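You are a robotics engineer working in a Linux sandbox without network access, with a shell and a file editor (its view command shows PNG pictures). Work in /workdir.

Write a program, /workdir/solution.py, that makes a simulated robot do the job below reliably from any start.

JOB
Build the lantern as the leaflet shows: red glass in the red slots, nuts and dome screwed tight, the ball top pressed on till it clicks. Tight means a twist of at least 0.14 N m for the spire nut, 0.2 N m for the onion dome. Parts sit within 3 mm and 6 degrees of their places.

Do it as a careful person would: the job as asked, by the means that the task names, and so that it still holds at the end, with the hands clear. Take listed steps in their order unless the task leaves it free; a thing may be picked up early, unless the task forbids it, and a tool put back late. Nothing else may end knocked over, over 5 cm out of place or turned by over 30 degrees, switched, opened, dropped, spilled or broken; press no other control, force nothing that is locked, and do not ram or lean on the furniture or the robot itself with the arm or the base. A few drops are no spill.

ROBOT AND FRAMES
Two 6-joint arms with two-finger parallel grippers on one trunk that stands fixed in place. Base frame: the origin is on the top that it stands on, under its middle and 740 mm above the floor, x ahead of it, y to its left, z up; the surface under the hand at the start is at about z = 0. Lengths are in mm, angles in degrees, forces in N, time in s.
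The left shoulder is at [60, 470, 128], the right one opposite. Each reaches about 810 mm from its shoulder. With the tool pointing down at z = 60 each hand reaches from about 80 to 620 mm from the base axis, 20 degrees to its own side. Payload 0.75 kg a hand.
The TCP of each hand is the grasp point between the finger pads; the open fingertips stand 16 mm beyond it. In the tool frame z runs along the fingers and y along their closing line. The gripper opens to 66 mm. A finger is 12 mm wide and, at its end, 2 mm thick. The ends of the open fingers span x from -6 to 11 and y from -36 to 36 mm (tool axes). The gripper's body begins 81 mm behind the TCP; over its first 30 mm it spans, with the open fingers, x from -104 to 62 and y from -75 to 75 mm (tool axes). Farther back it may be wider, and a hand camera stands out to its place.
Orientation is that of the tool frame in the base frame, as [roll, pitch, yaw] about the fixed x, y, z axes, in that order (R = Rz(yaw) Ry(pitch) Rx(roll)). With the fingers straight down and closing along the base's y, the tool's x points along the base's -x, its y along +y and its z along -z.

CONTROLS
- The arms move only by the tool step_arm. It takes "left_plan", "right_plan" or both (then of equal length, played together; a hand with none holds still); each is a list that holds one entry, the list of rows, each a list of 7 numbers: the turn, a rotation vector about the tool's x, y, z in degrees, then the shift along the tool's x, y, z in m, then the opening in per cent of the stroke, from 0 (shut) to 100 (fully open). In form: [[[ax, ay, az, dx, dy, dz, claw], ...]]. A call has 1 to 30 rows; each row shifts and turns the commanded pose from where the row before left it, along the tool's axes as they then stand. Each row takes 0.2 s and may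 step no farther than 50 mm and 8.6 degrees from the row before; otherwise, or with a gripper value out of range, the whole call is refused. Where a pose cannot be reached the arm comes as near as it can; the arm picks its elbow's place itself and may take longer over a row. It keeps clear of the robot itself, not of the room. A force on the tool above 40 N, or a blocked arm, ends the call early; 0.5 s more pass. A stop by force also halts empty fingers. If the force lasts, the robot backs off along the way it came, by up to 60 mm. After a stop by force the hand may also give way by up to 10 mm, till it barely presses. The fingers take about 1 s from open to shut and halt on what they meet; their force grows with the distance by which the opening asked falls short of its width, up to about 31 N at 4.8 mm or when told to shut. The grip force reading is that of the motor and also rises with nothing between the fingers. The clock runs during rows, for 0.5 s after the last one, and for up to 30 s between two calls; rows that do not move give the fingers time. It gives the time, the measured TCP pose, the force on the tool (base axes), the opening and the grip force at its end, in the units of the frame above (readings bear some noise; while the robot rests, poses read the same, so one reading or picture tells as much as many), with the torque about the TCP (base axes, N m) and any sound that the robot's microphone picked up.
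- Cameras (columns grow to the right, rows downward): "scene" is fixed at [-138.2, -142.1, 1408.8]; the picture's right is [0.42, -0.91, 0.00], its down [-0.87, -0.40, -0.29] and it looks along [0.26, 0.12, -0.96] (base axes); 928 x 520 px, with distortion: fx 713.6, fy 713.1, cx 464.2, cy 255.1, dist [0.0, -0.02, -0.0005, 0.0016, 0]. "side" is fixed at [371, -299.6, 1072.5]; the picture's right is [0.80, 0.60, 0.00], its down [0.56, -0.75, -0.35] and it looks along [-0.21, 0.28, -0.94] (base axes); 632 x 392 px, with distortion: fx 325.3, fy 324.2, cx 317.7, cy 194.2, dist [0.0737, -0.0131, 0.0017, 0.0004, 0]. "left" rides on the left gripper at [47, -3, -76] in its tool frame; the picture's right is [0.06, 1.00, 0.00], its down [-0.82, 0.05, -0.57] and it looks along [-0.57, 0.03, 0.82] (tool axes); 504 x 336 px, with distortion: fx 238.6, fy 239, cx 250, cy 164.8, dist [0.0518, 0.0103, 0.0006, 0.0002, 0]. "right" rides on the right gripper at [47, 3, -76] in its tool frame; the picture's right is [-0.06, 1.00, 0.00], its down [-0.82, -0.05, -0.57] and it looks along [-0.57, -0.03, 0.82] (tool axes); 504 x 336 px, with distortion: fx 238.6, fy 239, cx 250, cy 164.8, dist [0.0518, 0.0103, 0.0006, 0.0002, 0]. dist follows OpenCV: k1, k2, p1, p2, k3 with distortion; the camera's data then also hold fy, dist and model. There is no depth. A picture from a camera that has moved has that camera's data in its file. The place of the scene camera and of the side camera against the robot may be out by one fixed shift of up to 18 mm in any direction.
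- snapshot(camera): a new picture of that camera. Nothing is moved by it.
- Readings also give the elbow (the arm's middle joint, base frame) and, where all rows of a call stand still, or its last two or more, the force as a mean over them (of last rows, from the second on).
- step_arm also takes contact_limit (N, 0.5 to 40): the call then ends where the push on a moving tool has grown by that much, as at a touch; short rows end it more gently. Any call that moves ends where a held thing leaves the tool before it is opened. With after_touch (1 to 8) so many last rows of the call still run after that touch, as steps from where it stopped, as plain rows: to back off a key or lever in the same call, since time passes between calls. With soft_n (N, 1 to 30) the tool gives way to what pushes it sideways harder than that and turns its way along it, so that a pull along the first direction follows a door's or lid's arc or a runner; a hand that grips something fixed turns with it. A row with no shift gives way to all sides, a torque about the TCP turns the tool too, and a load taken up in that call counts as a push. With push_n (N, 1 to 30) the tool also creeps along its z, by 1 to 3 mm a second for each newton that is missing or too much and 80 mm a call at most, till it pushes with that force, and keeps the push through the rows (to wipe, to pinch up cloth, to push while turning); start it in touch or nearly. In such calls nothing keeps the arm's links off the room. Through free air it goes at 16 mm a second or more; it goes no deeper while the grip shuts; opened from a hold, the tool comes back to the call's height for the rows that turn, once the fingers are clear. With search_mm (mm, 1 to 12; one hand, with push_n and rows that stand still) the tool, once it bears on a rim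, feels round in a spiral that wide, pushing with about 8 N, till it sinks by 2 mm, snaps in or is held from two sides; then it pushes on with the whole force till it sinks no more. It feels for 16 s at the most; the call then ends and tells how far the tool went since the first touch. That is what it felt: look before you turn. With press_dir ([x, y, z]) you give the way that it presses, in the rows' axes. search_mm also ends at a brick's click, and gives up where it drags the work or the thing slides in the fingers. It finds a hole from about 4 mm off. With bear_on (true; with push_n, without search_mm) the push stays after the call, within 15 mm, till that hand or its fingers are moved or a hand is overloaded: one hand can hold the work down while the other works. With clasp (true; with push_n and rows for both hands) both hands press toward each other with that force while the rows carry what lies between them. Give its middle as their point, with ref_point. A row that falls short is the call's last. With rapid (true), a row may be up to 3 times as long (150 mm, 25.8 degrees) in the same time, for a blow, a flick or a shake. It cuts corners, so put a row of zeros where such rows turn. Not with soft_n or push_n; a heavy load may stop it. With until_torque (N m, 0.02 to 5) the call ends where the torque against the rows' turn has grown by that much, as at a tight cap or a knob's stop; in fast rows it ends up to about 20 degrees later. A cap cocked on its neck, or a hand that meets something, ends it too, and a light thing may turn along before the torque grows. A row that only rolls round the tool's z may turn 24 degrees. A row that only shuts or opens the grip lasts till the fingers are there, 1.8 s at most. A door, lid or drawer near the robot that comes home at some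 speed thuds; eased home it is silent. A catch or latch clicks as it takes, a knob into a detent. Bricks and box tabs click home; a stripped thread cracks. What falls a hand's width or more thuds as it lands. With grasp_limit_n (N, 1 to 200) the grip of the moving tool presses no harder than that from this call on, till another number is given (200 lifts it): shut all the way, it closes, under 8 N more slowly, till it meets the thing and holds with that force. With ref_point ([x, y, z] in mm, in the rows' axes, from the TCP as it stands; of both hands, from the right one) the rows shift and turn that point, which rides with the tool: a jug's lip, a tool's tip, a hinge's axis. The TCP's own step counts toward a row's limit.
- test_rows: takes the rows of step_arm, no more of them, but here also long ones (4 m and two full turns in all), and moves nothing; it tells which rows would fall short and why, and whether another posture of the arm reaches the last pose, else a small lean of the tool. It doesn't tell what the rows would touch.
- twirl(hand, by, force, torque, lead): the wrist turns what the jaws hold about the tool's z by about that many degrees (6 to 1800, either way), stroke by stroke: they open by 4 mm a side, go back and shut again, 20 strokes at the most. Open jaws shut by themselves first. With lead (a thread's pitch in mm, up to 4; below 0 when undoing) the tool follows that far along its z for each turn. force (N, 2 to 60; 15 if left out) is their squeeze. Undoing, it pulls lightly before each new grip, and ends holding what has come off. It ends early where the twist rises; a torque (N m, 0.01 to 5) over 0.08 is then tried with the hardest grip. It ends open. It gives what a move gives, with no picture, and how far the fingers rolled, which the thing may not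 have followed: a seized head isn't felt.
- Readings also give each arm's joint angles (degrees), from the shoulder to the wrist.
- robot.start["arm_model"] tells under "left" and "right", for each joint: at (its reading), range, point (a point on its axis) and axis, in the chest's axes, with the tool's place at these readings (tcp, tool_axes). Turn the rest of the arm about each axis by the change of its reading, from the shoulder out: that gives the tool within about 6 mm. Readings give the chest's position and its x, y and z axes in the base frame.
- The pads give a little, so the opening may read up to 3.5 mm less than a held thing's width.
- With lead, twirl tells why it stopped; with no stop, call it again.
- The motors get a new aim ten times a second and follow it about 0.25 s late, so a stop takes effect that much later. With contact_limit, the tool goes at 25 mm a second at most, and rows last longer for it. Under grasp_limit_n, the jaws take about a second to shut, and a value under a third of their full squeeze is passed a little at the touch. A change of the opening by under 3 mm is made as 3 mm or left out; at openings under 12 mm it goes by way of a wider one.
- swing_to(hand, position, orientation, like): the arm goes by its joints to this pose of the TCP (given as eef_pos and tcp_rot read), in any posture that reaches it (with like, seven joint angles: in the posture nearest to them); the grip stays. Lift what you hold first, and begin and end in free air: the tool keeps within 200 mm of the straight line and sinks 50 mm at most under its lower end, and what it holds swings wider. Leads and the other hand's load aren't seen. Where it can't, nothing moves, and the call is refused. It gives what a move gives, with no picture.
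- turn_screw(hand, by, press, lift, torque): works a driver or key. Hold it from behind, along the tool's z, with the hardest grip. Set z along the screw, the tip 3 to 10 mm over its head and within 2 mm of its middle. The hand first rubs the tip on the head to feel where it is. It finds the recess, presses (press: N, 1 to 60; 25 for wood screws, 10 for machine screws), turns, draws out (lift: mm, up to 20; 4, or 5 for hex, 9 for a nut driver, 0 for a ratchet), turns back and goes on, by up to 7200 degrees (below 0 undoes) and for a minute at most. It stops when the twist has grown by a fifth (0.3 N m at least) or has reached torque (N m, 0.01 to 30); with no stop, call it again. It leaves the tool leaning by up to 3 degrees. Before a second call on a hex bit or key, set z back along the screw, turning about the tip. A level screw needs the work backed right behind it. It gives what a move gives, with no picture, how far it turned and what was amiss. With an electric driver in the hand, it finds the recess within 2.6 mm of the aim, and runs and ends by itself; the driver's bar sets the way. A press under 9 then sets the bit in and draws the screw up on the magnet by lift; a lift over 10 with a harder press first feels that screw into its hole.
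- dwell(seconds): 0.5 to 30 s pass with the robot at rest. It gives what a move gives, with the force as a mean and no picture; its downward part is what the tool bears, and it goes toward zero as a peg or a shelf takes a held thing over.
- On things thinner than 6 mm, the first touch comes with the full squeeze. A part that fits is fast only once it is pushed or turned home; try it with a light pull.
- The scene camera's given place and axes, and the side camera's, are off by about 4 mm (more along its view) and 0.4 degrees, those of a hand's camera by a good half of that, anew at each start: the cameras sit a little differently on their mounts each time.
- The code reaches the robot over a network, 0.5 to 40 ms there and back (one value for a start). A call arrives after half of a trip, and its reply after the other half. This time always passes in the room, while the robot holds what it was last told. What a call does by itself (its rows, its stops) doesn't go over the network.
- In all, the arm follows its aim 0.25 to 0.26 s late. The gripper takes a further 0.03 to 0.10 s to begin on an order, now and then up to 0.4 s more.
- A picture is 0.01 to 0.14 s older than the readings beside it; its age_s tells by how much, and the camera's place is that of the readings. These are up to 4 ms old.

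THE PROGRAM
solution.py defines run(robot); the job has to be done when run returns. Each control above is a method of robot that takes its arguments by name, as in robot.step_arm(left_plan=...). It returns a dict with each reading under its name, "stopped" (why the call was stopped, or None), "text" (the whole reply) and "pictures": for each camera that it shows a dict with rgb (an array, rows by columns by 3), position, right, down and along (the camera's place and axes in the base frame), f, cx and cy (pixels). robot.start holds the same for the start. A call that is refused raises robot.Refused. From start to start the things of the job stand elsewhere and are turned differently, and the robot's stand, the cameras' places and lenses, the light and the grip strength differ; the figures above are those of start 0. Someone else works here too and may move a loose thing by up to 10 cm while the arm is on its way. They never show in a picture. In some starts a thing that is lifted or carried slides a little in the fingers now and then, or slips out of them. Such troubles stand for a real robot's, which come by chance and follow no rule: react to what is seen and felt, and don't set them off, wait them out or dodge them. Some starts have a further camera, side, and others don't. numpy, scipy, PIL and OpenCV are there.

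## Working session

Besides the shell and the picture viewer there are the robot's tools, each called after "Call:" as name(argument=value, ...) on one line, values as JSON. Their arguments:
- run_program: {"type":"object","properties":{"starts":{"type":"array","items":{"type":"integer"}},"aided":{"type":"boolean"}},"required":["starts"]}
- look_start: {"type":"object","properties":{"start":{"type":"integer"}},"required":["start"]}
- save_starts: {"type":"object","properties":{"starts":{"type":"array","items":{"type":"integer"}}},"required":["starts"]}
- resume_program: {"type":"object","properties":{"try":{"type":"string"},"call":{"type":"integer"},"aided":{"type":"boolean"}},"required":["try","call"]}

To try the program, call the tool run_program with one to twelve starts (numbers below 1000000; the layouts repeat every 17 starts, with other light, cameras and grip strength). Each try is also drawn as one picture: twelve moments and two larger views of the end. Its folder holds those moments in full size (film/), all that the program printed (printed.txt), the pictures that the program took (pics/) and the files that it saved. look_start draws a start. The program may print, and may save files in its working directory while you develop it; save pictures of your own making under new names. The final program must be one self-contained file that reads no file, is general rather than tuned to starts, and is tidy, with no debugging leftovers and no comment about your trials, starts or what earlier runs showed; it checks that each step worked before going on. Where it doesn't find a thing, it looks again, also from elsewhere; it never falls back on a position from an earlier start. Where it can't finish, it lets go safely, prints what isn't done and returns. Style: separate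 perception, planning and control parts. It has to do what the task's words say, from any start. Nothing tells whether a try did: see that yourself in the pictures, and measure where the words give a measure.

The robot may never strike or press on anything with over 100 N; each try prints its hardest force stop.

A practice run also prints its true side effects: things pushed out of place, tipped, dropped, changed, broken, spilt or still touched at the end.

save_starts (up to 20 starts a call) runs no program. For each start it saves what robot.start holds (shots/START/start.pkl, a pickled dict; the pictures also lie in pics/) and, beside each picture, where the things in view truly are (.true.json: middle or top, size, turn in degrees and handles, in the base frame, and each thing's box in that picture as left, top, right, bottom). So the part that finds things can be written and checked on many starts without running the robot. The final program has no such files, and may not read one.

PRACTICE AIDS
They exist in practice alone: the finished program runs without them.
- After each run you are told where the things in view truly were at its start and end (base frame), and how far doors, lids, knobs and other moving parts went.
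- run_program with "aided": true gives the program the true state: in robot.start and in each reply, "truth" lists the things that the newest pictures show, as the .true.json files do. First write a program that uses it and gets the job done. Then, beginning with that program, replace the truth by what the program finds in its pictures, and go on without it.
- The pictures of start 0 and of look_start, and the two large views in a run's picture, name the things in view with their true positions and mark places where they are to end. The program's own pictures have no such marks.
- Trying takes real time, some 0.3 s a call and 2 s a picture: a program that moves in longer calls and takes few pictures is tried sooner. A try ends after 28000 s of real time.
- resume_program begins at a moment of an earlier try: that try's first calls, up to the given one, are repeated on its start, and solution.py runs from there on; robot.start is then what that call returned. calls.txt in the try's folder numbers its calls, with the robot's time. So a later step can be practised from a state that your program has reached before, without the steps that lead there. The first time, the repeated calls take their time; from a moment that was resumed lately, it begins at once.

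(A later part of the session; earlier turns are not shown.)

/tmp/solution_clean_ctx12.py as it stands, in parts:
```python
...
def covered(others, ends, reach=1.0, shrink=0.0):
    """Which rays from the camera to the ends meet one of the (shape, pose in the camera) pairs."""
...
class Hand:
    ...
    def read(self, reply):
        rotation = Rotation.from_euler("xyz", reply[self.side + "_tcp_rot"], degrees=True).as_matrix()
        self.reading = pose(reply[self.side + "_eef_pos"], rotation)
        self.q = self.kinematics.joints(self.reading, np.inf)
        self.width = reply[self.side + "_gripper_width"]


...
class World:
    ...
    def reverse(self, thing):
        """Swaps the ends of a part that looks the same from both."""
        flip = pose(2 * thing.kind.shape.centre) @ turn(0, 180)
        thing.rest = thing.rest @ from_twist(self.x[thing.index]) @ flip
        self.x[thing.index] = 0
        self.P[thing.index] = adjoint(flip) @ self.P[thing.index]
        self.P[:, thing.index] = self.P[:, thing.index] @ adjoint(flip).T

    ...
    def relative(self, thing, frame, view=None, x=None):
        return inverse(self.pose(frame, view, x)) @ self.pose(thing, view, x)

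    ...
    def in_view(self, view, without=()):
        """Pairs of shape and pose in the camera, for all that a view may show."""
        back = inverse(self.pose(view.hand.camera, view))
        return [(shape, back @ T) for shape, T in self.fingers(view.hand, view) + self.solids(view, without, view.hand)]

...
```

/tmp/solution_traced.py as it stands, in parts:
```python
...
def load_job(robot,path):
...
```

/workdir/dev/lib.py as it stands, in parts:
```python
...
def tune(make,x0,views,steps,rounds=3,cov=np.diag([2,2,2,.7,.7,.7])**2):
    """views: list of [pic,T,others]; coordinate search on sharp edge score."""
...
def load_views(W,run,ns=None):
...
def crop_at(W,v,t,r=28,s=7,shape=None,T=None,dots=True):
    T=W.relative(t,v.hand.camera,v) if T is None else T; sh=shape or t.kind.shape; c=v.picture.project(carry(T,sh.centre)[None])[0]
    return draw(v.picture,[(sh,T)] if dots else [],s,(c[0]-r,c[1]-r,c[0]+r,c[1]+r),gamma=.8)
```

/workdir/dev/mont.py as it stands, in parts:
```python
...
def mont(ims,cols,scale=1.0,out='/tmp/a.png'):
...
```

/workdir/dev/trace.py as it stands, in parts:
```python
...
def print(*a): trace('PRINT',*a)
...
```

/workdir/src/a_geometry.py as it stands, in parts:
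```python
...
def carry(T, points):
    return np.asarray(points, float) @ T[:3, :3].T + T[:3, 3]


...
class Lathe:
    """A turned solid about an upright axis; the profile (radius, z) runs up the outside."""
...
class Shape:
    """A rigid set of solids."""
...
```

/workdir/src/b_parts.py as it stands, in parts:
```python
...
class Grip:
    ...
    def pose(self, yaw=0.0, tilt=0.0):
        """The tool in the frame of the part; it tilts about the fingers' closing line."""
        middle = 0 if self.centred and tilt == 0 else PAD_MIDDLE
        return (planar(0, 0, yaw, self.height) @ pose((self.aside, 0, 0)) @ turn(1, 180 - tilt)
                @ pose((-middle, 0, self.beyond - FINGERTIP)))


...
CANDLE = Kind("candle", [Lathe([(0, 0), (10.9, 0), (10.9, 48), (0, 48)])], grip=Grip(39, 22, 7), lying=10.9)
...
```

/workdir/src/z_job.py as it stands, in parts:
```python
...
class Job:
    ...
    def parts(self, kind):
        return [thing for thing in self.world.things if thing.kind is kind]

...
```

```bash
cd /workdir && cat src/i_handling.py dev/tiptest.py
```

```text
# ======================================================================================
# Skills: handling
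# ======================================================================================

class Missing(Failure):
    """A thing is not where it was believed to be."""

    def __init__(self, thing, where):
        super().__init__(f"the {thing.kind.name} is not {where}")
        self.thing = thing


class Handler:
    """Takes parts and fits them, checking each stage."""

    def __init__(self, lookout):
        self.lookout, self.world = lookout, lookout.world
        self.watcher, self.watched_from, self.stuck = None, [], []

    def arm_of(self, hand):
        return next(arm for arm in self.lookout.arms if arm.hand is hand)

    def observe_host(self, view, host, without=()):
        """Measures the rack or the lantern that a part stands on or is to go on; tells how well it matches."""
        root = root_of(host)
        if root is None:
            return 0.0
        moves = [level_spread(self.world.pose(root), shift, yaw, 0, 0) for shift, yaw in ((0.15, 0.08), (3, 3))]
        tops = [t for t in self.world.present(without) if t.kind in (ROOF, DOME) and root in lineage(t)]
        for top in tops:
            self.world.loosen(top, (0.1, 0.1, 0, 0, 0, 0.05))
        match = max(self.lookout.observe(view, thing, *moves, mover=root) for thing in [root, *tops])
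        if root.kind is BASE and match < 0.35 and any(self.world.shows(view, t) for t in [root, *tops]):
            raise Missing(root, "where it was")
        return match

    def observe_loose(self, view, part):
        """Measures a part that is about to be taken; tells how well its host matches."""
        match, T = self.observe_host(view, part.parent), self.world.pose(part)
        spreads = [level_spread(T, 0.7, 0.1 if isinstance(part.parent, Thing) else 1.0, 0.1, 0.3)]
        if not isinstance(part.parent, Thing):
            spreads.append(level_spread(T, 5, 5, 3, 3) if part.parent else level_spread(T, 5, 12, 0.1, 0.3))
        if not self.lookout.observe(view, part, *spreads):
            raise Missing(part, "where it was")
        return match

    @staticmethod
    def grip_spread(part, sigmas):
        """The covariance of a held part that may shift and turn about the grip, with sigmas in the tool's axes.

        The pads leave a flat part less freedom than a round one, and the roof can turn between them.
        """
        freedom = {PANEL: (1, 1, 1, 0.3, 0.6, 1), ROOF: (1, 1, 1, 1, 1, 6)}.get(part.kind, 1)
        about = adjoint(pose((0, 0, part.grip.height), part.rest[:3, :3].T))
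        return about @ np.diag(np.square(np.multiply(sigmas, freedom))) @ about.T

    def attach(self, part, hand):
        """Notes a part as held: the fingers have centred it and lined it up."""
        T = self.world.relative(part, hand)
        grip_point, z, y = carry(T, (0, 0, part.grip.height)), unit(T[:3, 2] * (1, 0, 1)), np.array([0, 1.0, 0])
        lined_up = pose(grip_point * (1, 0, 1), np.array([np.cross(y, z), y, z]).T)
        yaw = heading(T[:3, 0] @ lined_up[:3, :3])
        T = lined_up @ planar(0, 0, yaw - wrap(yaw, 90) * (part.kind is PANEL), -part.grip.height)
        self.world.put(part, hand, T, np.zeros(6))
        self.world.loosen(part, self.grip_spread(part, (0.7, 0.3, 0.7, 0.5, 1.0, 0.3)))

    @staticmethod
    def holds(arm, grip):
        return arm.opening == 0 and max(grip.width - 4, 0.3) < arm.hand.width < grip.width + min(3, 0.25 * grip.width)

    def check_width(self, arm, part):
        if not self.holds(arm, part.grip):
            raise Missing(part, f"in the {arm.side} hand")

    def take(self, arm, part, move):
        """Takes a part from where it rests, or from the other hand."""
        way = part.place.way(self.world) if part.place else [-35 * DOWN]
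        pad = carry(inverse(move.hold), (0, 0, move.grip.height))
        arm.sounds = ""
        arm.hand.failed_grasps.append(self.world.pose(part) @ move.hold)
        arm.travel(lifted(self.world.pose(part) @ move.hold, HOVER), move.grip.opening)
        self.observe_loose(arm.view(), part)
        arm.settle(self.world.pose(part) @ move.hold, pad, (18, 8))
        host_match = self.observe_loose(arm.view(), part)
        if not arm.settle(self.world.pose(part) @ move.hold, pad, (4, 0.5), (1.0, 1.2, 2.0)):
            raise Failure(f"the {arm.side} hand doesn't get down to the {part.kind.name}")
        for depth in (1, 2, 3) if carry(self.world.pose(part), (0, 0, move.grip.height))[2] < 4 else ():
            if arm.support < 10:
                arm.lower(lifted(self.world.pose(part) @ move.hold, -depth), pad)
        arm.grip(0)
        trace("gripped", part.kind.name, arm.hand.width, arm.reply[arm.side + "_grip_force"], arm.reply[arm.side + "_force"])
        if not self.holds(arm, move.grip):
            raise Missing(part, f"between the {arm.side} fingers")
        arm.hand.failed_grasps.pop()
        giver, source, old_grip, part.grip = part.parent, part.place, part.grip, move.grip
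        self.attach(part, arm.hand)
        if isinstance(giver, Hand):
            self.withdraw(self.arm_of(giver), old_grip)
            self.lookout.use(arm)
        else:
            arm.shift(way)
        trace("lifted", arm.hand.width, self.world.pose(part)[:3, 3])
        self.check_width(arm, part)
        if isinstance(giver, Thing) and giver.kind in (COLUMN_RACK, PANEL_RACK):
            self.check_rack_stays(arm, part, source, host_match)

    def check_rack_stays(self, arm, part, source, match):
        """Puts a part back if its rack, which matched this well, has come up with it."""
        view, rack = arm.view(), source.host
        fit = self.world.fit(view, rack, level_spread(self.world.pose(rack), 2, 1.5, 0, 0))
        trace("rack after lift", match, fit and fit.match, fit and fit.count)
        if fit and fit.count > 80 and fit.match < 0.6 * match and self.stuck.count(part) < 3:
            self.stuck.append(part)
            arm.shift([(source.pose(self.world) - self.world.pose(part))[:3, 3]], 30)
            self.world.put(part, rack, source.rest, seat_play(part.kind))
            part.place = source
            raise Failure(f"the {rack.kind.name} has come up with the {part.kind.name}")

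    def drag(self, arm, part, move):
        """Drags a fallen part along under the fingertips, and looks where it has got to."""
        arm.travel(lifted(self.world.pose(part) @ move.hold, HOVER), move.opening)
        self.observe_loose(arm.view(), part)
        arm.settle(self.world.pose(part) @ move.hold, np.array([0, 0, FINGERTIP]), (18, 8, 4, 1.5))
        arm.push(4, move.shift)
        arm.rise(HOVER)
        self.world.put(part, None, move.seat, np.zeros(6))
        self.lookout.find([self.world.lose(part)])

    def offer(self, arm, part, move):
        """Holds a part upright in the air, for the other hand to take."""
        arm.travel(move.seat @ move.hold)
        self.check_width(arm, part)
        self.lookout.observe(arm.view(), part, *self.slides(part))
        trace("offered", self.world.pose(part)[:3, 3], self.world.pose(part)[:3, 2], arm.hand.q)
        part.place = move.place

    @staticmethod
    def withdraw(arm, grip):
        arm.release(grip)
        arm.shift([-HOVER * arm.tool[:3, 2]])

    def slides(self, part):
        """The covariances of a small and of a big slide of a held part."""
        return [self.grip_spread(part, (0.4, 0.05, 0.7, 0.1, 1.2, 0.08)), self.grip_spread(part, (2.5, 0.1, 4, 0.3, 6, 0.4))]

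    def check_held(self, arm, part, host):
        """Measures how a part sits in the fingers, and the host that it is to go on."""
        self.check_width(arm, part)
        slides = self.slides(part)[:2 if host else 1]
        if self.watcher:
            view, afresh = self.watcher.view(), self.grip_spread(part, (0.4, 0.4, 0.4, 0.8, 0.8, 0))
            self.observe_host(view, host)
            if self.lookout.observe(view, part, *[slide + afresh for slide in slides]):
                slides = []
        view = arm.view()
        self.observe_host(view, host)
        self.lookout.observe(view, part, *slides)
        trace("held", arm.hand.width, self.world.x[part.index])

    def watch(self, arm, place):
        """Has the other arm watch a part's entry, from a new side and across the way that the part can swing."""
        point, swing = carry(place.pose(self.world), (0, 0, place.entry + 8)), unit(np.cross(arm.tool[:3, 1], DOWN))
        unlike = [point + swing - DOWN, point - swing - DOWN, *self.watched_from]
        self.watcher = self.lookout.post_watcher(arm, point, place.entry + 25, unlike)
        if self.watcher:
            self.watched_from.append(self.world.pose(self.watcher.hand.camera)[:3, 3])
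        trace("watcher", self.watcher and self.watched_from[-1] - point, swing)

    def tool_for(self, arm, part, move, shift=(0, 0, 0)):
        """The tool pose that puts a held part on its seat, and the part's foot in the tool frame."""
        held = self.world.relative(part, arm.hand)
        return pose(shift) @ self.world.pose(move.place.host) @ move.seat @ inverse(held), held[:3, 3]

    def height_over(self, part, move):
        return (self.world.pose(part) - self.world.pose(move.place.host) @ move.seat)[2, 3]

    def align(self, arm, part, move, shift=(0, 0, 0)):
        """Holds a part just over the height where it starts to enter its place."""
        entry = move.place.entry
        arm.settle(*self.tool_for(arm, part, move, shift), [entry + 12])
        self.check_held(arm, part, move.place.host)
        arm.settle(*self.tool_for(arm, part, move, shift), (entry + 8.5, entry + 5.5, entry + 3),
                   (0.6, 2.5, 0.4 if part.kind is ROOF else 1.5))

    def sink(self, arm, part, move, height, shift=(0, 0, 0), speed=20.0):
        """Commands a held part down to a height over its seat and tells which it has reached."""
        T, foot = self.tool_for(arm, part, move, shift)
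        arm.lower(lifted(T, height), foot, speed)
        self.check_width(arm, part)
        trace("sink", height, "reached", self.height_over(part, move), arm.error(lifted(T, height), foot), arm.reply[arm.side + "_force"])
        return self.height_over(part, move)

    def bring(self, arm, part, move):
        """Carries a held part to its place and stops over it."""
        way, space = move.place.way(self.world), Space(self.world, arm.hand, arm.hand.width)
        hovers = [self.tool_for(arm, part, move, way[-1] + depth * DOWN)[0] for depth in (0, 6, 12)]
        arm.travel(next((T for T in hovers if space.joints(T) is not None), hovers[0]), still=0)
        if len(way) > 1:
            arm.settle(*self.tool_for(arm, part, move, way[1]), (8, 4))
            self.check_held(arm, part, move.place.host)
            arm.settle(*self.tool_for(arm, part, move, way[1]), [2])

    def enter(self, arm, part, move, shift):
        """Lowers a held part onto its place; tells whether it went in rather than coming down on a rim."""
        entry, stop = move.place.entry, move.place.stop
        self.align(arm, part, move, shift)
        inside = max(entry - 4, 0.55 * entry + 0.45 * stop)
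        height = self.sink(arm, part, move, entry - 6, shift)
        if inside < height < (entry - 1.5 if part.kind.is_long else np.inf):
            height = self.sink(arm, part, move, entry - 10, shift)
        return height < inside

    def slide_home(self, arm, part, move):
        """Lowers a guided part to its stop, rocking it where it binds; tells whether it got there.

        Long parts fit loosely and settle the last bit by their weight.
        """
        stop, slack = move.place.stop, 0.4 * min(move.place.entry, 40) if part.kind.is_long else 1.5
        heights = np.arange(move.place.entry - 26, 4, -18)
        for radius in (1.5, 3.0):
            heights = heights[heights < self.height_over(part, move)]
            T, _ = self.tool_for(arm, part, move)
            if not len(heights) or arm.settle(T, np.zeros(3), heights):
                self.sink(arm, part, move, stop - (2 if part.kind.is_long else 4))
            if self.height_over(part, move) < stop + slack:
                return True
            middle = arm.command
            arm.play([pose(polar(radius, 60 * k)) @ middle for k in range(7)] + [middle])
            trace("rocked", radius, self.height_over(part, move))
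        self.check_held(arm, part, move.place.host)
        return self.height_over(part, move) < stop + slack + 1

    def insert(self, arm, part, move):
        """Puts a held part into its place and keeps hold of it; where it doesn't go in, it is lifted and aimed anew."""
        place, self.watcher, self.watched_from = move.place, None, []
        self.bring(arm, part, move)
        if place.host is None:
            self.align(arm, part, move)
            self.sink(arm, part, move, -2)
            return
        foot_unseen = abs(self.world.relative(part, arm.hand)[0, 3]) > 36
        for k, radius in enumerate((0, 0, 1.2, 1.2, 0, 1.8, 1.8, 2.4, 2.4)):
            if k % 3 == 1 or (k == 0 and foot_unseen):
                self.watch(arm, place)
            across = (-1) ** k * place.pose(self.world)[:3, 1] if part.kind is PANEL else polar(1, 137.5 * k)
            if self.enter(arm, part, move, radius * across) and self.slide_home(arm, part, move):
                if part.kind is PANEL:
                    self.observe_host(arm.view(), place.host)
                    trace("across", (inverse(place.pose(self.world)) @ self.world.pose(part))[:3, 3])
                if not is_astray(self.world, part, place):
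                    return
            arm.rise(place.entry + 14 - self.height_over(part, move))
        raise Failure(f"the {part.kind.name} doesn't go into its place")

    def note_placed(self, part, move):
        place, rest = move.place, move.place.rest
        if is_upright(rest):
            rest = planar(*rest[:2, 3], heading(move.seat[:, 0]), rest[2, 3] + place.stop)
        self.world.put(part, place.host, rest, seat_play(part.kind) if place.host else level_spread(rest, 2.5, 8))
        part.place = place

    def let_go(self, arm, part):
        arm.release(part.grip)
        arm.rise(HOVER)

    def set_down(self, arm, part):
        """Rests a held part on a free spot of the table and lets go of it."""
        T = plan_set_down(self.world, part, arm.hand)
        arm.travel(lifted(T, HOVER))
        arm.settle(T, np.zeros(3), (18, 8, 3, 0))
        self.world.put(part, None, self.world.pose(part), (2, 2, 2, 2, 2, 2))
        self.let_go(arm, part)

    def check_placed(self, arm, part):
        """Looks at a part that has been let go; at a panel from aside, where it shows whether its foot is in the slot."""
        if part.place.aside.any():
            arm.shift([3.5 * self.world.pose(part.parent)[:3, :3] @ part.place.aside])
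        view = arm.view()
        self.observe_host(view, part.parent, [part])
        match = self.lookout.observe(view, part, np.zeros((6, 6)), *strays(part))
        if not match or (part.kind is PANEL and (match < 0.5 or is_astray(self.world, part, part.place))):
            raise Missing(part, "where it was put")
        trace("placed", part.kind.name, self.world.x[part.index])

def _tip(job,part,rng):
    W=job.world; h=job.handler
    T0=W.pose(part); spot=free_spots(W,part,Place(None,T0),1)[0]
    move=plan_move(W,part,T0,None,spot); arm=job.lookout.use(h.arm_of(move.hand))
    h.take(arm,part,move)
    sp=Space(W,arm.hand,arm.hand.width)
    for _ in range(200):
        P=spot.rest@turn(2,rng.uniform(0,360))@pose((0,0,rng.uniform(30,45)))@turn(1,rng.choice([-1,1])*rng.uniform(40,50))@pose(-part.kind.shape.centre)
        T=P@turn(2,-heading(W.relative(part,arm.hand)[0,:]))@inverse(W.relative(part,arm.hand)) if 0 else None
        held=W.relative(part,arm.hand)
        T=pose(spot.rest[:3,3]+(0,0,rng.uniform(30,42)))@turn(2,rng.uniform(0,360))@turn(1,180+rng.choice([-1,1])*rng.uniform(40,50))@pose(-carry(held,part.kind.shape.centre))
        if sp.room(T,8)>4 and sp.room(lifted(T,45),8)>4: break
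    arm.travel(T); arm.grip(min(arm.hand.width+20,66)); arm.rise(45)
    W.put(part,None,W.pose(part),np.zeros(6)); trace('DROPPED',part.kind.name)
def _show(job,part,label):
    W=job.world; T=W.pose(part); p=carry(T,part.kind.shape.centre)
    trace(label,part.kind.name,p,'tilt',np.arccos(T[2,2])/RAD,'head',heading(T[:,2]),_truth(part.kind,p))
def _run(robot):
    job=Job(robot); job.survey(); W=job.world; rng=np.random.default_rng(int(abs(W.pose(job.base)[0,3])*10))
    for kind in _KINDS:
        part=job.parts(kind)[0]
        try:
            if not is_upright(W.pose(part)): continue
            _tip(job,part,rng)
            job.lookout.find([W.lose(part)]); _show(job,part,'SEEN'); save_state(job.lookout,f"seen{_T['n']}")
            goal=job.steps()[{SOCKET:0,CANDLE:1,BALL:8}[kind]][1][0] if kind is BALL else free_spots(W,part,Place(None,W.pose(part)),1)[0]
            if kind is BALL: goal=Place(job.base,planar(0,0,0,190),8,stop=1.3)
            job.work_on(part,goal,[],lambda: not part.lost and is_upright(W.pose(part))); part.fitted=False
            job.lookout.find([W.lose(part)]); _show(job,part,'STOOD')
        except (Failure,DeadEnd) as e:
            print('Stopped:',e); job.clear_hands()
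            try: job.lookout.find()
            except DeadEnd: break
    job.clear_hands()
_KINDS=[BALL,CANDLE,SOCKET]*2+[BALL]
```

```bash
cd /workdir && ls runs | tail -8; ls runs/034_start3 | head -20; grep -n "wick\|SEEN\|STOOD\|DROPPED" runs/034_start3/trace.txt | cut -c1-220; cat dev/state.py; sed -n 1,200p dev/trace.py
```

```text
033_start56
033_start57
033_start58
033_start59
034_start11
034_start14
034_start3
034_start8
calls.txt
f0005_base.jpg
f0007_base.jpg
f0007_column_rack.jpg
f0009_base.jpg
f0009_column_rack.jpg
f0009_panel_rack.jpg
f0013_panel_rack.jpg
f0017_base.jpg
f0017_panel_rack.jpg
f0019_column_rack.jpg
f0019_panel_rack.jpg
f0026_roof.jpg
f0028_roof.jpg
f0036_roof.jpg
f0038_base.jpg
f0040_base.jpg
f0042_base.jpg
f0044_base.jpg
f0044_roof.jpg
123:[124 250s] DROPPED ball
143:[134 265s] SEEN ball [ 388.35 -242.34    8.72] tilt 73.02 head 173.38 
184:[167 305s] STOOD ball [ 395.16 -244.93   11.05] tilt 0.06 head 110.38 
197:[183 328s] DROPPED candle
219:[194 350s] SEEN candle [167.45 138.36  23.62] tilt 0.57 head -83.28 TRUE short candle [168.0, 137.0, 29.0] yaw 80.0 tilt 0 z [0.0, 57.0]
242:[204 370s] STOOD candle [167.11 138.71  23.25] tilt 0.50 head 89.58 TRUE short candle [168.0, 137.0, 29.0] yaw 80.0 tilt 0 z [0.0, 57.0]
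251:[217 396s] DROPPED socket
270:[227 414s] SEEN socket [ 143.96 -106.07   13.68] tilt 0.25 head -5.67 TRUE candle socket [146.0, -105.0, 14.0] yaw 101.0 tilt 0 z [0.0, 28.0]
290:[237 437s] STOOD socket [ 144.15 -105.86   13.71] tilt 0.23 head -12.90 TRUE candle socket [146.0, -105.0, 14.0] yaw 101.0 tilt 0 z [0.0, 28.0]
299:[249 455s] DROPPED ball
317:[259 471s] SEEN ball [ 401.63 -239.66    9.  ] tilt 73.09 head 16.82 
363:[296 516s] STOOD ball [ 395.15 -245.59   10.77] tilt 0.05 head -110.45 
373:[310 544s] DROPPED candle
395:[326 579s] wick 0.00 0.00
396:[326 579s] SEEN candle [162.67 122.01  11.03] tilt 89.77 head 70.14 TRUE short candle [162.0, 115.0, 11.0] yaw -20.0 tilt 90 z [-3.0, 25.0]
445:[364 634s] wick 0.00 0.00
492:[403 694s] wick 0.00 0.00
554:[458 776s] wick 0.02 0.00
617:[511 845s] STOOD candle [154.54 115.88  23.38] tilt 0.36 head -77.34 TRUE short candle [155.0, 114.0, 29.0] yaw -84.0 tilt 0 z [0.0, 57.0]
630:[527 871s] DROPPED socket
650:[538 895s] SEEN socket [ 122.96 -144.14   13.7 ] tilt 0.64 head 139.35 TRUE candle socket [124.0, -144.0, 14.0] yaw 50.0 tilt 0 z [0.0, 28.0]
672:[548 914s] STOOD socket [ 122.54 -144.28   13.81] tilt 0.61 head -137.44 TRUE candle socket [124.0, -144.0, 14.0] yaw 50.0 tilt 0 z [0.0, 28.0]
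681:[560 938s] DROPPED ball
701:[570 954s] SEEN ball [ 409.83 -197.4     9.57] tilt 73.04 head -102.72 
740:[600 994s] STOOD ball [ 394.78 -244.15   11.07] tilt 0.02 head 172.24 


def save_state(L,name,**extra):
    W=L.world; nodes=[None]+list(W.hands.values())+W.things
    d=dict(x=W.x,P=W.P,things=[(t.kind.name,nodes.index(t.parent),t.rest,t.lost) for t in W.things],places=[t.place and (t.place.rest,t.place.entry,t.place.aside,t.place.stop) for t in W.things],walls=(W.far_wall,W.right_wall,W.left_edge),
           qs=[(h.q,h.width) for h in W.hands.values()],cams=[h.camera.rest for h in W.hands.values()],kin=[h.kinematics.__dict__ for h in W.hands.values()],arms=[(a.command,a.opening,a.trim) for a in L.arms],extra=extra,n=_T['n'],fitted=[t.fitted for t in W.things])
    if 'job' in _T: d['reds']=(_T['job'].red_slots,[W.things.index(p) for p in _T['job'].red_panels])
    pickle.dump(d,open(f'state_{name}.pkl','wb')); trace('CHECKPOINT',name,'call',_T['n'])
def load_state(robot,path):
    d=pickle.load(open(path,'rb')); s=int(path.split('start')[1].split('/')[0].split('_')[0].split('.')[0])
    L=Lookout.__new__(Lookout); W=L.world=World(pickle.load(open(f'/workdir/shots/{s%17}/start.pkl','rb')))
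    kinds={k.name:k for k in globals().values() if isinstance(k,Kind)}
    for t in d['things']: W.add(kinds[t[0]])
    nodes=[None]+list(W.hands.values())+W.things
    for t,(_,p,r,l) in zip(W.things,d['things']): t.parent,t.rest,t.lost=nodes[p],r,l
    for t,p in zip(W.things,d.get('places',[])): t.place=p and Place(t.parent,*p)
    for t,f in zip(W.things,d.get('fitted',[])): t.fitted=f
    W.x,W.P=d['x'],d['P']; W.far_wall,W.right_wall,W.left_edge=(*d['walls'],535)[:3]
    for h,c,k in zip(W.hands.values(),d['cams'],d['kin']):
        h.camera.rest=c; h.kinematics.__dict__.update(k)
        if robot and 'left_eef_pos' in robot.start: h.read(robot.start)
    if not robot:
        for h,(q,w) in zip(W.hands.values(),d.get('qs',[])): h.q,h.width=q,w
    if not robot: robot=type('R',(),{'start':{'left_eef_pos':0}})
    L.arms=[Arm(robot,W,s) for s in('left','right')]
    for a,(c,o,t) in zip(L.arms,d['arms']): a.command,a.opening,a.trim=c,o,t
    if robot and 'left_eef_pos' not in robot.start: L.arms[0].note(robot.dwell(seconds=0.5))
    for a in L.arms: a.relax()
    _T['n']=d['n']; _T['L']=L
    return L,d['extra']
def load_job(robot,path):
    L,ex=load_state(robot,path); d=pickle.load(open(path,'rb')); W=L.world
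    J=Job.__new__(Job); J.lookout,J.world=L,W; J.handler=Handler(L); J.fastener=Fastener(J.handler); J.base,J.leaflet=W.things[:2]; J.racks=W.things[2:4]
    J.red_slots,J.red_panels=d['reds'][0],[W.things[i] for i in d['reds'][1]]; _T['job']=J
    J.fit_all=lambda parts,places: Job.fit_all(J,parts,[q for q in places if not any(p.fitted and p.place.host is q.host and np.allclose(p.place.rest,q.rest) for p in parts)])
    return J


# ---- development tracing ----
import pickle, time as _time
np.set_printoptions(linewidth=220,suppress=True,precision=2)
_T={'t':0,'n':0,'pic':0,'robot':None,'log':[],'views':[]}
def _fmt(a):
    if isinstance(a,(float,np.floating)): return f'{a:.2f}'
    return str(a).replace('np.float64','').replace('np.float32','')
cv2.setNumThreads(1)
_F=open('trace.txt','w'); _print=print
def trace(*a): _print(f"[{_T['n']} {_T['t']:.0f}s]",*map(_fmt,a),file=_F,flush=True)
def print(*a): trace('PRINT',*a)
def _draw(world,view,items,name):
    pic=view.picture; s=2
    im=cv2.resize(cv2.LUT(np.ascontiguousarray(pic.rgb[...,::-1]),(255*(np.arange(256)/255)**.8).astype(np.uint8)),None,fx=s,fy=s)
    for sh,T,others,col in items:
        for p in Outline(pic,sh,T,others).pixels: cv2.circle(im,tuple(((p+.5)*s*16-8).astype(int)),10,col,-1,cv2.LINE_AA,4)
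    cv2.imwrite(name,im,[cv2.IMWRITE_JPEG_QUALITY,85])
def trace_fit(world,view,thing,fit,which=()):
    E=world.relative(thing,view.hand.camera,view); n=getattr(view,'n',0)
    if fit is None: trace('fit',n,thing.kind.name,None)
    else: trace('fit',n,thing.kind.name,'match',fit.match,'n',fit.count,'cost',fit.cost,'d',to_twist(inverse(E)@fit.T),*(['LOOSE'] if which and not which[0] else []))
    o=world.in_view(view,[thing])
    _draw(world,view,[(thing.kind.shape,E,o,(255,0,255))]+([(thing.kind.shape,fit.T,o,(0,255,0))] if fit else []),f"f{n:04d}_{thing.kind.name.replace(' ','_')}.jpg")
def _truth(kind,p):
    key={'socket':'socket','candle':'short candle','column':'lantern column','panel':' panel','roof':'roof','nut':'nut','dome':'onion','ball':'ball','base':'lantern base','column rack':'column board','panel rack':'panel rack','leaflet':'leaflet'}[kind.name]
    ts=[t for t in _T.get('truth',[]) if key in t['name']]
    if not ts: return ''
    t=min(ts,key=lambda t:np.linalg.norm(np.array(t['centre'])-p)); return f"TRUE {t['name']} {t['centre']} yaw {t['yaw']} tilt {t['tilt']} z {t['foot_top_z']}"
def trace_survey(job):
    W=job.world
    for t in W.things:
        if t.parent is None: p=carry(W.pose(t),t.kind.shape.centre); trace('FOUND',t.kind.name,t.lost,p,heading(W.pose(t)[:,0]),W.pose(t)[2,2])
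    for h in W.hands.values(): trace(h.side,W.x[h.index],W.x[h.camera.index])
    trace('walls',W.far_wall,W.right_wall,W.left_edge,'reds',job.red_slots,[W.things.index(p) for p in job.red_panels]); save_state(job.lookout,'found')
def trace_done(job,part):
    W=job.world; p=carry(W.pose(part),part.kind.shape.centre); n=sum(t.fitted for t in W.things)
    trace('DONE',n,part.kind.name,p,_truth(part.kind,p)); save_state(job.lookout,f'done{n}')
def trace_hunt(W,thing,score,match,shares):
    T=W.pose(thing); p=carry(T,thing.kind.shape.centre)
    trace('HUNTED',thing.kind.name,score,'match',match,'shares',[s and round(float(s),2) for s in shares],p,'tilt',np.arccos(T[2,2])/RAD,'head',heading(T[:,2]),_truth(thing.kind,p))
def trace_trouble(job,part,failure):
    W=job.world; p=carry(W.pose(part),part.kind.shape.centre)
    import traceback; trace('TROUBLE',failure,p,[f.name for f in traceback.extract_tb(failure.__traceback__)][2:],_truth(part.kind,p)); save_state(job.lookout,f"trouble{_T['n']}")
_jinit=Job.__init__
def _jinit2(self,robot): _jinit(self,robot); _T['job']=self
Job.__init__=_jinit2
_init=Lookout.__init__
def _init2(self,robot): _init(self,robot); _T['L']=self
Lookout.__init__=_init2
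_travel=Arm.travel
def _travel2(self,T,*a,**k):
    try: return _travel(self,T,*a,**k)
    except Failure as e:
        save_state(_T['L'],f"noway{_T['n']}",T=T,side=self.side); raise
Arm.travel=_travel2
_view=Arm.view
def _view2(self):
    v=_view(self); v.n=_T['n']; _T['views'].append((v.n,self.side,[(v.joints[h],v.widths[h]) for h in self.world.hands.values()])); return v
Arm.view=_view2
class _Spy:
    def __init__(s,r): s._r=r; s.start=r.start; s.Refused=r.Refused
    def __getattr__(s,name):
        f=getattr(s._r,name)
        def g(**k):
            o=f(**k); _T['n']+=1; _T['t']=o.get('t',_T['t']); _T['last']=o
            if name!='snapshot': _T['log'].append((_T['n'],name,k,{a:b for a,b in o.items() if a not in('pictures','truth')}))
            if 'truth' in o: _T['truth']=o['truth']
            odd=[l for l in o['text'].split('\n') if l.split(':')[0] not in _KEYS and 'mean force' not in l and 'joints allow' not in l and 'stops so far' not in l] if name!='snapshot' else []
            if odd: trace('REPLY',name,' | '.join(odd))
            return o
        return g
_KEYS={'t','chest position','chest axes'}|{h+'_'+k for h in('left','right') for k in('eef_pos','tcp_rot','force','wrist_torque','gripper_width','grip_force','joint angles','elbow')}
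_run=run
def run(robot):
    t0=_time.time()
    try: _run(_Spy(robot))
    except Exception:
        import traceback; print(''.join(traceback.format_exc().splitlines(True)[-12:]))
    finally:
        if 'L' in _T: save_state(_T['L'],'end')
        pickle.dump(_T['log'],open('log.pkl','wb')); pickle.dump(_T['views'],open('views.pkl','wb')); import resource; trace('real',_time.time()-t0,'cpu',_time.process_time(),'MB',resource.getrusage(0).ru_maxrss//1024)
        L=open('trace.txt').read().split('\n'); _print('troubles',sum('TROUBLE' in l for l in L),'|',L[-4][:100],'|',L[-2])


def trace_exits(spare, here, found):
    if here < 1.5:
        trace("tight exit", spare, here, len(found))
```

```bash
cd /workdir && sed -n 380,397p runs/034_start3/trace.txt | cut -c1-200; ls runs/034_start3/pics | grep -E "^3(2[0-9])" | head -20; ls runs/034_start3/state*; cat dev/t31.py | head -40
```

```text
[318 562s] review column rack [np.True_, np.True_, np.True_]
[318 562s] fit 314 panel rack match 0.78 n 280 cost 0.33 d [-0.02  0.27  0.08  0.04  0.03  0.01]
[318 562s] fit 316 panel rack match 0.83 n 165 cost 0.78 d [ 0.11  0.12  0.32 -0.04  0.04  0.05]
[318 562s] review panel rack [np.True_, np.True_]
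[318 562s] review roof []
[318 562s] review socket [np.True_]
[318 562s] review dome []
[318 562s] review ball []
[318 562s] review nut [np.True_]
[318 562s] review nut [np.True_]
[318 562s] review nut []
[318 562s] patches [(0.98, (162.0), (120.0))]
[322 571s] identify [162.1  119.62  10.  ] [('candle', (1.66), 0), ('ball', (0.98), 0), ('ball', (0.96), 1)]
[322 571s] fit 320 candle match 0.73 n 90 cost 2.08 d [-0.61  0.5  -0.28  0.27 -0.2   0.04]
[322 571s] fit 322 candle match 0.79 n 87 cost 6.78 d [ 0.2  -0.13  0.77 -0.27  0.32  0.04]
[326 579s] wick 0.00 0.00
[326 579s] SEEN candle [162.67 122.01  11.03] tilt 89.77 head 70.14 TRUE short candle [162.0, 115.0, 11.0] yaw -20.0 tilt 90 z [-3.0, 25.0]
[326 579s] CHECKPOINT seen326 call 326
324_right.json
324_right.png
326_right.json
326_right.png
328_right.json
328_right.png
runs/034_start3/state_end.pkl
runs/034_start3/state_found.pkl
runs/034_start3/state_seen134.pkl
runs/034_start3/state_seen194.pkl
runs/034_start3/state_seen227.pkl
runs/034_start3/state_seen259.pkl
runs/034_start3/state_seen326.pkl
runs/034_start3/state_seen538.pkl
runs/034_start3/state_seen570.pkl
runs/034_start3/state_trouble349.pkl
runs/034_start3/state_trouble388.pkl
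runs/034_start3/state_trouble443.pkl
import sys; sys.path.insert(0,'/workdir/dev')
exec(open('/workdir/dev/lib.py').read()); exec(open('/workdir/src/z_job.py').read())
def plot(W,name):
    im=np.full((820,1200,3),255,np.uint8)
    px=lambda p:(int(600-p[1]),int(780-p[0]))
    for t in W.present():
        for p in carry(W.pose(t),t.kind.shape.cloud): cv2.circle(im,px(p),1,(0,0,255) if t.kind is NUT else (120,120,120),-1)
        if t.kind is NUT: cv2.line(im,px(W.pose(t)[:3,3]),px(carry(W.pose(t),(0,0,45))),(255,0,0),1)
    for sh,T in W.fixtures:
        for p in carry(T,sh.cloud): cv2.circle(im,px(p),1,(0,0,0),-1)
    cv2.putText(im,name,(10,30),0,1,(0,0,0),2)
    return im
if __name__=='__main__':
  ims=[]
  for s in (17,24,26):
    J=load_job(None,f'/workdir/runs/020_start{s}/state_end.pkl'); W=J.world
    for n in J.parts(NUT): T=W.pose(n); print(s,n.fitted,T[:3,3],T[:3,2])
    ims.append(plot(W,str(s)))
  mont(ims,2,0.65)
```

```bash
cd /workdir && ls runs/034_start3/pics | sed -n 1,5p; ls runs/034_start3/pics | wc -l; python3 dev/mont.py 2 1.6 runs/034_start3/pics/324_right.png runs/034_start3/pics/326_right.png runs/034_start3/f0320_candle.jpg runs/034_start3/f0322_candle.jpg 2>&1 | tail -2; cat dev/mont.py; cat dev/lib.py
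```

```text
000_left.json
000_left.png
000_right.json
000_right.png
000_scene.json
396
import sys,cv2,numpy as np
def mont(ims,cols,scale=1.0,out='/tmp/a.png'):
    ims=[np.dstack([i]*3) if i.ndim==2 else i for i in ims]
    ims=[cv2.resize(i,None,fx=scale,fy=scale,interpolation=cv2.INTER_CUBIC if scale>1 else cv2.INTER_AREA) for i in ims]
    h=max(i.shape[0] for i in ims);w=max(i.shape[1] for i in ims)
    rows=-(-len(ims)//cols)
    M=np.zeros((rows*h,cols*w,3),np.uint8)
    for k,i in enumerate(ims):
        M[k//cols*h:k//cols*h+i.shape[0],k%cols*w:k%cols*w+i.shape[1]]=i
    cv2.imwrite(out,M)
if __name__=='__main__':
    ims=[]
    for f in sys.argv[3:]:
        i=cv2.imread(f); cv2.putText(i,f.split('/')[-1][:-4],(3,12),0,0.4,(0,255,0),1); ims.append(i)
    mont(ims,int(sys.argv[1]),float(sys.argv[2]))
import glob,os,pickle,json,time,sys
def trace(*a): print(*a)
def trace_fit(*a): pass
def trace_hunt(W,t,*a): print("hunted",*a)
for f in sorted(glob.glob('/workdir/src/[a-y]_*.py')): exec(compile(open(f).read(),f,'exec'))
from mont import mont
np.set_printoptions(linewidth=200,suppress=True,precision=2)
def campose(d):
    u,_,v=np.linalg.svd(np.array([d['right'],d['down'],d['along']]).T); return pose(d['position'],u@v)
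def loadpic(f):
    d=json.load(open(f[:-4]+'.json')); d['rgb']=cv2.imread(f)[...,::-1].copy(); return d
def draw(pic,items,s=2,crop=None,others=[],gamma=1,sp=3):
    im=cv2.resize((255*(pic.rgb[...,::-1]/255)**gamma).astype(np.uint8),None,fx=s,fy=s,interpolation=cv2.INTER_CUBIC)
    for i,(sh,T) in enumerate(items):
        o=Outline(pic,sh,T,others+items[:i]+items[i+1:],sp)
        for p,t in zip(o.pixels,o.on_table): cv2.circle(im,tuple(((p+.5)*s*16-8).astype(int)),10 if s<4 else 16,(0,255,0) if t else (255,0,255),-1,cv2.LINE_AA,4)
    if crop is not None:
        x0,y0,x1,y1=[max(0,int(c*s)) for c in crop]; im=im[y0:y1,x0:x1]
    return im
def tune(make,x0,views,steps,rounds=3,cov=np.diag([2,2,2,.7,.7,.7])**2):
    """views: list of [pic,T,others]; coordinate search on sharp edge score."""
    x=dict(x0)
    def score(x,update=False):
        sh=make(**x); t=0
        for v in views:
            f=refine(v[0],sh,v[1],cov if len(v)<4 else v[3],v[2],np.zeros(6))
            if f is None: continue
            t+=f.match
            if update: v[1]=f.T
        return t/len(views)
    for r in range(rounds):
        score(x,True)
        for k,st in steps.items():
            st=st/(1.4**r); ds=np.array([-1,0,1.])*st; sc=[score({**x,k:x[k]+d}) for d in ds]
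            a,b,_=np.polyfit(ds,sc,2); x[k]=round(x[k]+(np.clip(-b/2/a,-st,st) if a<0 else ds[np.argmax(sc)]),2)
        print({k:float(v) for k,v in x.items()},round(score(x,True),3),flush=True)
    return x
def mkview(W,e):
    h=W.hands[e['h']]; h.read(e['o']); return View(h,e['pic'])
def calib(s,run='004'):
    st=pickle.load(open(f'/workdir/shots/{s}/start.pkl','rb')); W=World(st)
    L=pickle.load(open(f'/workdir/runs/{run}_start{s}/log.pkl','rb'))
    t=[t for t in json.load(open(f'/workdir/shots/{s}/pics/000_scene.true.json'))['things'] if 'base' in t['name']][0]
    B=W.add(BASE); W.put(B,None,planar(*t['centre'][:2],t['yaw']+60),[3,3,.5,0.05,0.05,2]); V=[]
    for e in L:
        if e['kind']=='pic' and e['h'] in W.hands:
            v=mkview(W,e); V.append(v)
            if e['tag']=='base':
                f=W.fit(v,B); W.absorb(v,B,f); v.cost=f.cost
    return W,V
def load_run(run):
    """World with calibrated errors and all views of a try."""
    s=int(run.split('start')[1]); D=f'/workdir/runs/{run}'
    st=pickle.load(open(f'/workdir/shots/{s%17}/start.pkl','rb'))
    for h in('left','right'): st['pictures'][h]=loadpic(f'{D}/pics/000_{h}.png')
    W=World(st); base=W.add(BASE); x,P,rest=pickle.load(open(D+'/w.pkl','rb')); n=len(W.x); W.x=x[:n].copy(); W.P=P[:n,:n].copy(); base.rest=rest; base.lost=False
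    V=[]
    for f in sorted(glob.glob(D+'/pics/*.png')):
        h=f[:-4].split('_')[-1]
        if h in W.hands and '/000_' not in f: v=View(W.hands[h],loadpic(f)); v.width=66; v.n=f.split('/')[-1][:3]; V.append(v)
    return W,base,V
def topview(a): return np.ascontiguousarray((np.clip(a,0,1)*255).astype(np.uint8).transpose(1,0,*range(2,a.ndim))[::-1,::-1])
def joint_log(run,state=None):
    """per hand: list of (n, t, q_cmd rows, q_read, width, options)"""
    s=int(run.split('start')[1].split('_')[0]); st=pickle.load(open(f'/workdir/shots/{s%17}/start.pkl','rb')); W=World(st)
    L=pickle.load(open(f'/workdir/runs/{run}/log.pkl','rb')); out={'left':[],'right':[]}; cmd={}
    if state: cmd=dict(zip(('left','right'),[a[0] for a in pickle.load(open('/workdir/runs/'+state,'rb'))['arms']]))
    for n,name,k,o in L:
        for h,H in W.hands.items():
            if name=='swing_to' and k['hand']==h: cmd[h]=pose(k['position'],Rotation.from_euler('xyz',k['orientation'],degrees=True).as_matrix())
            if name=='step_arm' and h+'_plan' in k and h in cmd:
                qs=[H.kinematics.joints(cmd[h])]
                for r in k[h+'_plan'][0]:
                    cmd[h]=cmd[h]@from_twist(np.r_[np.array(r[3:6])*1000,r[:3]]); qs.append(H.kinematics.joints(cmd[h]))
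                H.read(o)
                if not o['stopped'] and all(q is not None for q in qs): out[h].append((n,o['t'],np.array(qs),H.q.copy(),H.width,o))
    return out,W
_T={'n':0}
exec(open('/workdir/dev/state.py').read())
def load_views(W,run,ns=None):
    D=f'/workdir/runs/{run}'; V={}; hands=list(W.hands.values())
    recs=pickle.load(open(D+'/views.pkl','rb'))
    files=sorted([f for f in glob.glob(D+'/pics/*.png') if '/000_' not in f],key=lambda f:int(f.split('/')[-1].split('_')[0]))
    keep=[(h.q,h.width) for h in hands]
    for (n,side,js),f in list(zip(recs[::-1],files[::-1]))[::-1]:
        assert f.endswith(side+'.png')
        if ns is None or n in ns:
            for H,(q,w) in zip(hands,js): H.q,H.width=q,w
            v=View(hands,W.hands[side],loadpic(f)); v.n=n; V[n]=v
    for h,(q,w) in zip(hands,keep): h.q,h.width=q,w
    return V
def crop_at(W,v,t,r=28,s=7,shape=None,T=None,dots=True):
    T=W.relative(t,v.hand.camera,v) if T is None else T; sh=shape or t.kind.shape; c=v.picture.project(carry(T,sh.centre)[None])[0]
    return draw(v.picture,[(sh,T)] if dots else [],s,(c[0]-r,c[1]-r,c[0]+r,c[1]+r),gamma=.8)
```

```bash
cd /workdir && export OMP_NUM_THREADS=1 OPENBLAS_NUM_THREADS=1 && cat > dev/t60.py <<'E'
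exec(open('/workdir/dev/t31.py').read().split("\nif __name__")[0])
run='034_start3'
J=load_job(None,f'/workdir/runs/{run}/state_seen326.pkl'); W=J.world
V=load_views(W,run,{320,322,324,326}); c=J.parts(CANDLE)[0]
ims=[]
for n,v in V.items():
    ims.append(crop_at(W,v,c,r=70,s=4))
    T=W.relative(c,v.hand.camera,v); wick=carry(T,np.linspace((0,0,50),(0,0,56),7))
    print(n,covered(W.in_view(v),wick,0.99))
mont(ims,2,1)
E
python3 dev/t60.py; grep -n "def covered" -A16 src/*.py | cut -c1-170; grep -n "def colours" -A14 src/*.py | cut -c1-170; grep -n "def reverse" -A12 src/*.py| cut -c1-170
```

```text
320 [ True  True  True  True  True False False]
322 [False False False False False False False]
324 [ True False False False False False False]
326 [False False False False False False False]
src/c_tracker.py:69:def covered(others, ends, reach=1.0, shrink=0.0):
src/c_tracker.py-70-    """Which rays from the camera to the ends meet one of the (shape, pose in the camera) pairs."""
src/c_tracker.py-71-    result = np.zeros(len(ends), bool)
src/c_tracker.py-72-    for shape, T in others:
src/c_tracker.py-73-        back = inverse(T)
src/c_tracker.py-74-        result |= shape.hit(back[:3, 3], carry(back, ends), reach, shrink)
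src/c_tracker.py-75-    return result
src/c_tracker.py-76-
src/c_tracker.py-77-
src/c_tracker.py-78-def within(others, points):
src/c_tracker.py-79-    """Which of the points lie in one of the (shape, pose) pairs."""
src/c_tracker.py-80-    result = np.zeros(len(points), bool)
src/c_tracker.py-81-    for shape, T in others:
src/c_tracker.py-82-        local = carry(inverse(T), points)
src/c_tracker.py-83-        near = np.all((local > shape.low) & (local < shape.high), axis=1)
src/c_tracker.py-84-        result[near] |= shape.contains(local[near])
src/c_tracker.py-85-    return result
src/c_tracker.py:21:    def colours(self):
src/c_tracker.py-22-        """Maps of how blue, how red and how light the picture is."""
src/c_tracker.py-23-        red, green, blue = np.moveaxis(cv2.GaussianBlur(self.rgb.astype(np.float32), (0, 0), 0.8), 2, 0)
src/c_tracker.py-24-        total = red + green + blue + 20
src/c_tracker.py-25-        return (blue - red) / total, (red - 2 * green + blue) / total, total / 3
src/c_tracker.py-26-
src/c_tracker.py-27-    @lru_cache(maxsize=3)
src/c_tracker.py-28-    def gradient(self):
src/c_tracker.py-29-        smooth = cv2.GaussianBlur(self.rgb.astype(np.float32), (0, 0), 0.6)
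src/c_tracker.py-30-        return np.dstack([cv2.Scharr(smooth, -1, 1, 0), cv2.Scharr(smooth, -1, 0, 1)]) / 32
src/c_tracker.py-31-
src/c_tracker.py-32-    def project(self, points):
src/c_tracker.py-33-        x, y = (points[:, :2] / np.maximum(points[:, 2:], 1)).T
src/c_tracker.py-34-        k1, k2, p1, p2, _ = self.dist
src/c_tracker.py-35-        r2 = x * x + y * y
src/d_world.py:152:    def reverse(self, thing):
src/d_world.py-153-        """Swaps the ends of a part that looks the same from both."""
src/d_world.py-154-        flip = pose(2 * thing.kind.shape.centre) @ turn(0, 180)
src/d_world.py-155-        thing.rest = thing.rest @ from_twist(self.x[thing.index]) @ flip
src/d_world.py-156-        self.x[thing.index] = 0
src/d_world.py-157-        self.P[thing.index] = adjoint(flip) @ self.P[thing.index]
src/d_world.py-158-        self.P[:, thing.index] = self.P[:, thing.index] @ adjoint(flip).T
src/d_world.py-159-
src/d_world.py-160-    def change_posture(self, hand):
src/d_world.py-161-        """Forgets those errors of an arm that held only where it was."""
src/d_world.py-162-        index = hand.index[-6:]
src/d_world.py-163-        self.x[index] = self.P[index] = self.P[:, index] = 0
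src/d_world.py-164-        self.P[index, index] = np.square(Hand.LEFT_OVER)
```

View /tmp/a.png

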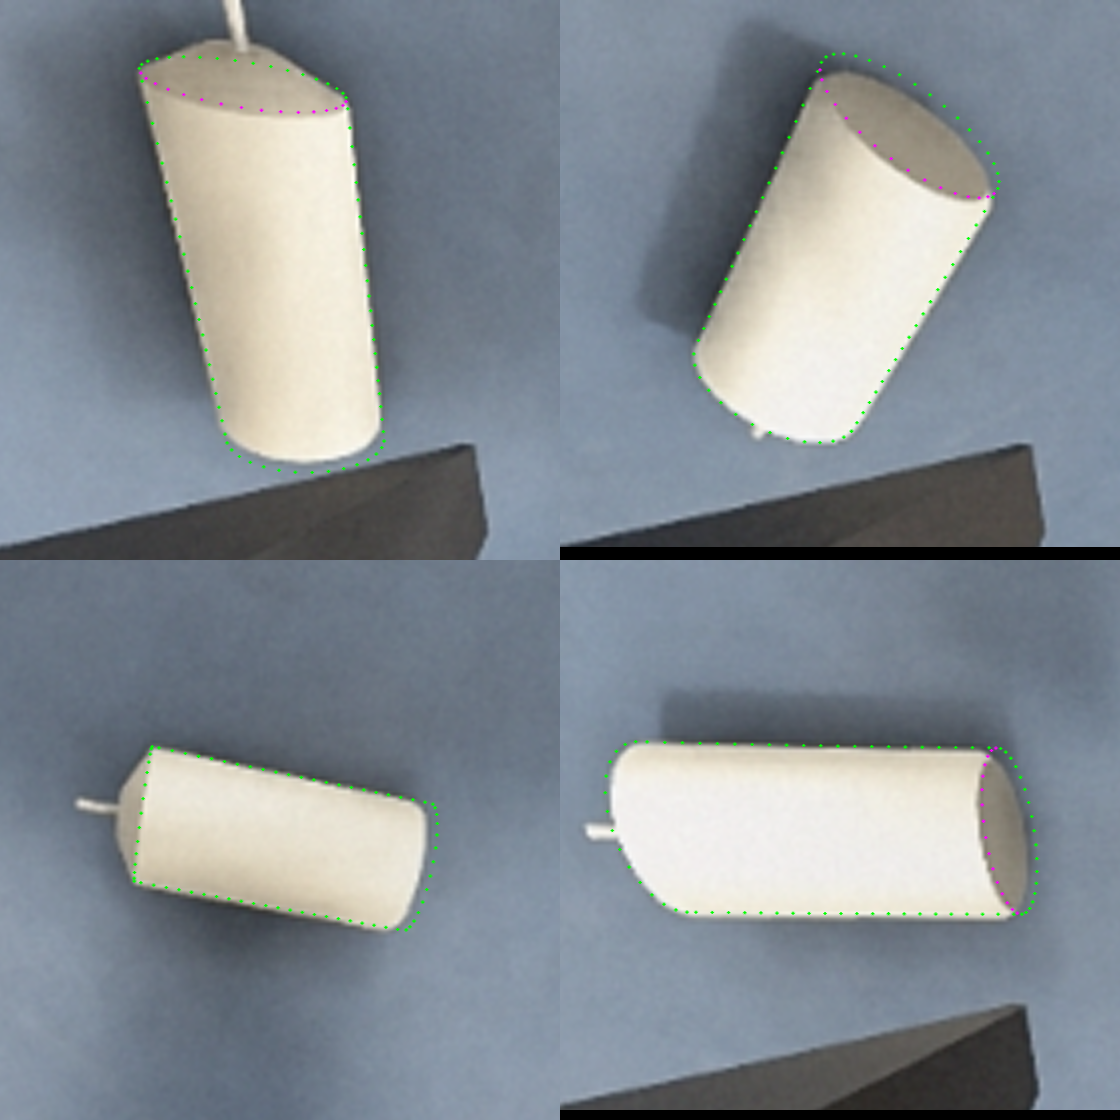

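```bash
cd /workdir && export OMP_NUM_THREADS=1 OPENBLAS_NUM_THREADS=1 && cat > dev/t60.py <<'E'
exec(open('/workdir/dev/t31.py').read().split("\nif __name__")[0])
run='034_start3'
J=load_job(None,f'/workdir/runs/{run}/state_seen326.pkl'); W=J.world
V=load_views(W,run,{320,322,324,326}); c=J.parts(CANDLE)[0]
W.reverse(c)
vs=[[v.picture,W.relative(c,v.hand.camera,v),W.in_view(v,[c])] for v in V.values()]
make=lambda r,h1,h2,r2: Shape([Lathe([(0,0),(r,0),(r,h1),(r2,h2),(0,h2)])])
x=tune(make,dict(r=10.9,h1=46,h2=49,r2=2.5),vs,dict(h1=1,h2=1,r=0.2,r2=1),5)
ims=[crop_at(W,v,c,r=75,s=3,shape=make(**x),T=e[1]) for v,e in zip(V.values(),vs)]
mont(ims,2,1)
for v,e in zip(V.values(),vs): print((W.pose(v.hand.camera,v)@e[1])[:3,2:].T)
E
python3 dev/t60.py
```

```text
{'r': 10.72, 'h1': 45.0, 'h2': 49.26, 'r2': 3.18} 0.937
{'r': 10.71, 'h1': 45.2, 'h2': 49.12, 'r2': 3.89} 0.94
{'r': 10.81, 'h1': 45.24, 'h2': 48.9, 'r2': 4.1} 0.94
{'r': 10.78, 'h1': 45.19, 'h2': 49.14, 'r2': 4.46} 0.943
{'r': 10.78, 'h1': 45.2, 'h2': 49.07, 'r2': 4.29} 0.941
[[ -0.34  -0.94   0.01]
 [170.28 141.83  12.32]]
[[ -0.37  -0.93   0.04]
 [170.6  142.89  10.9 ]]
[[ -0.34  -0.94   0.01]
 [170.1  141.94  13.44]]
[[ -0.35  -0.93   0.05]
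 [170.8  143.38  11.47]]
```

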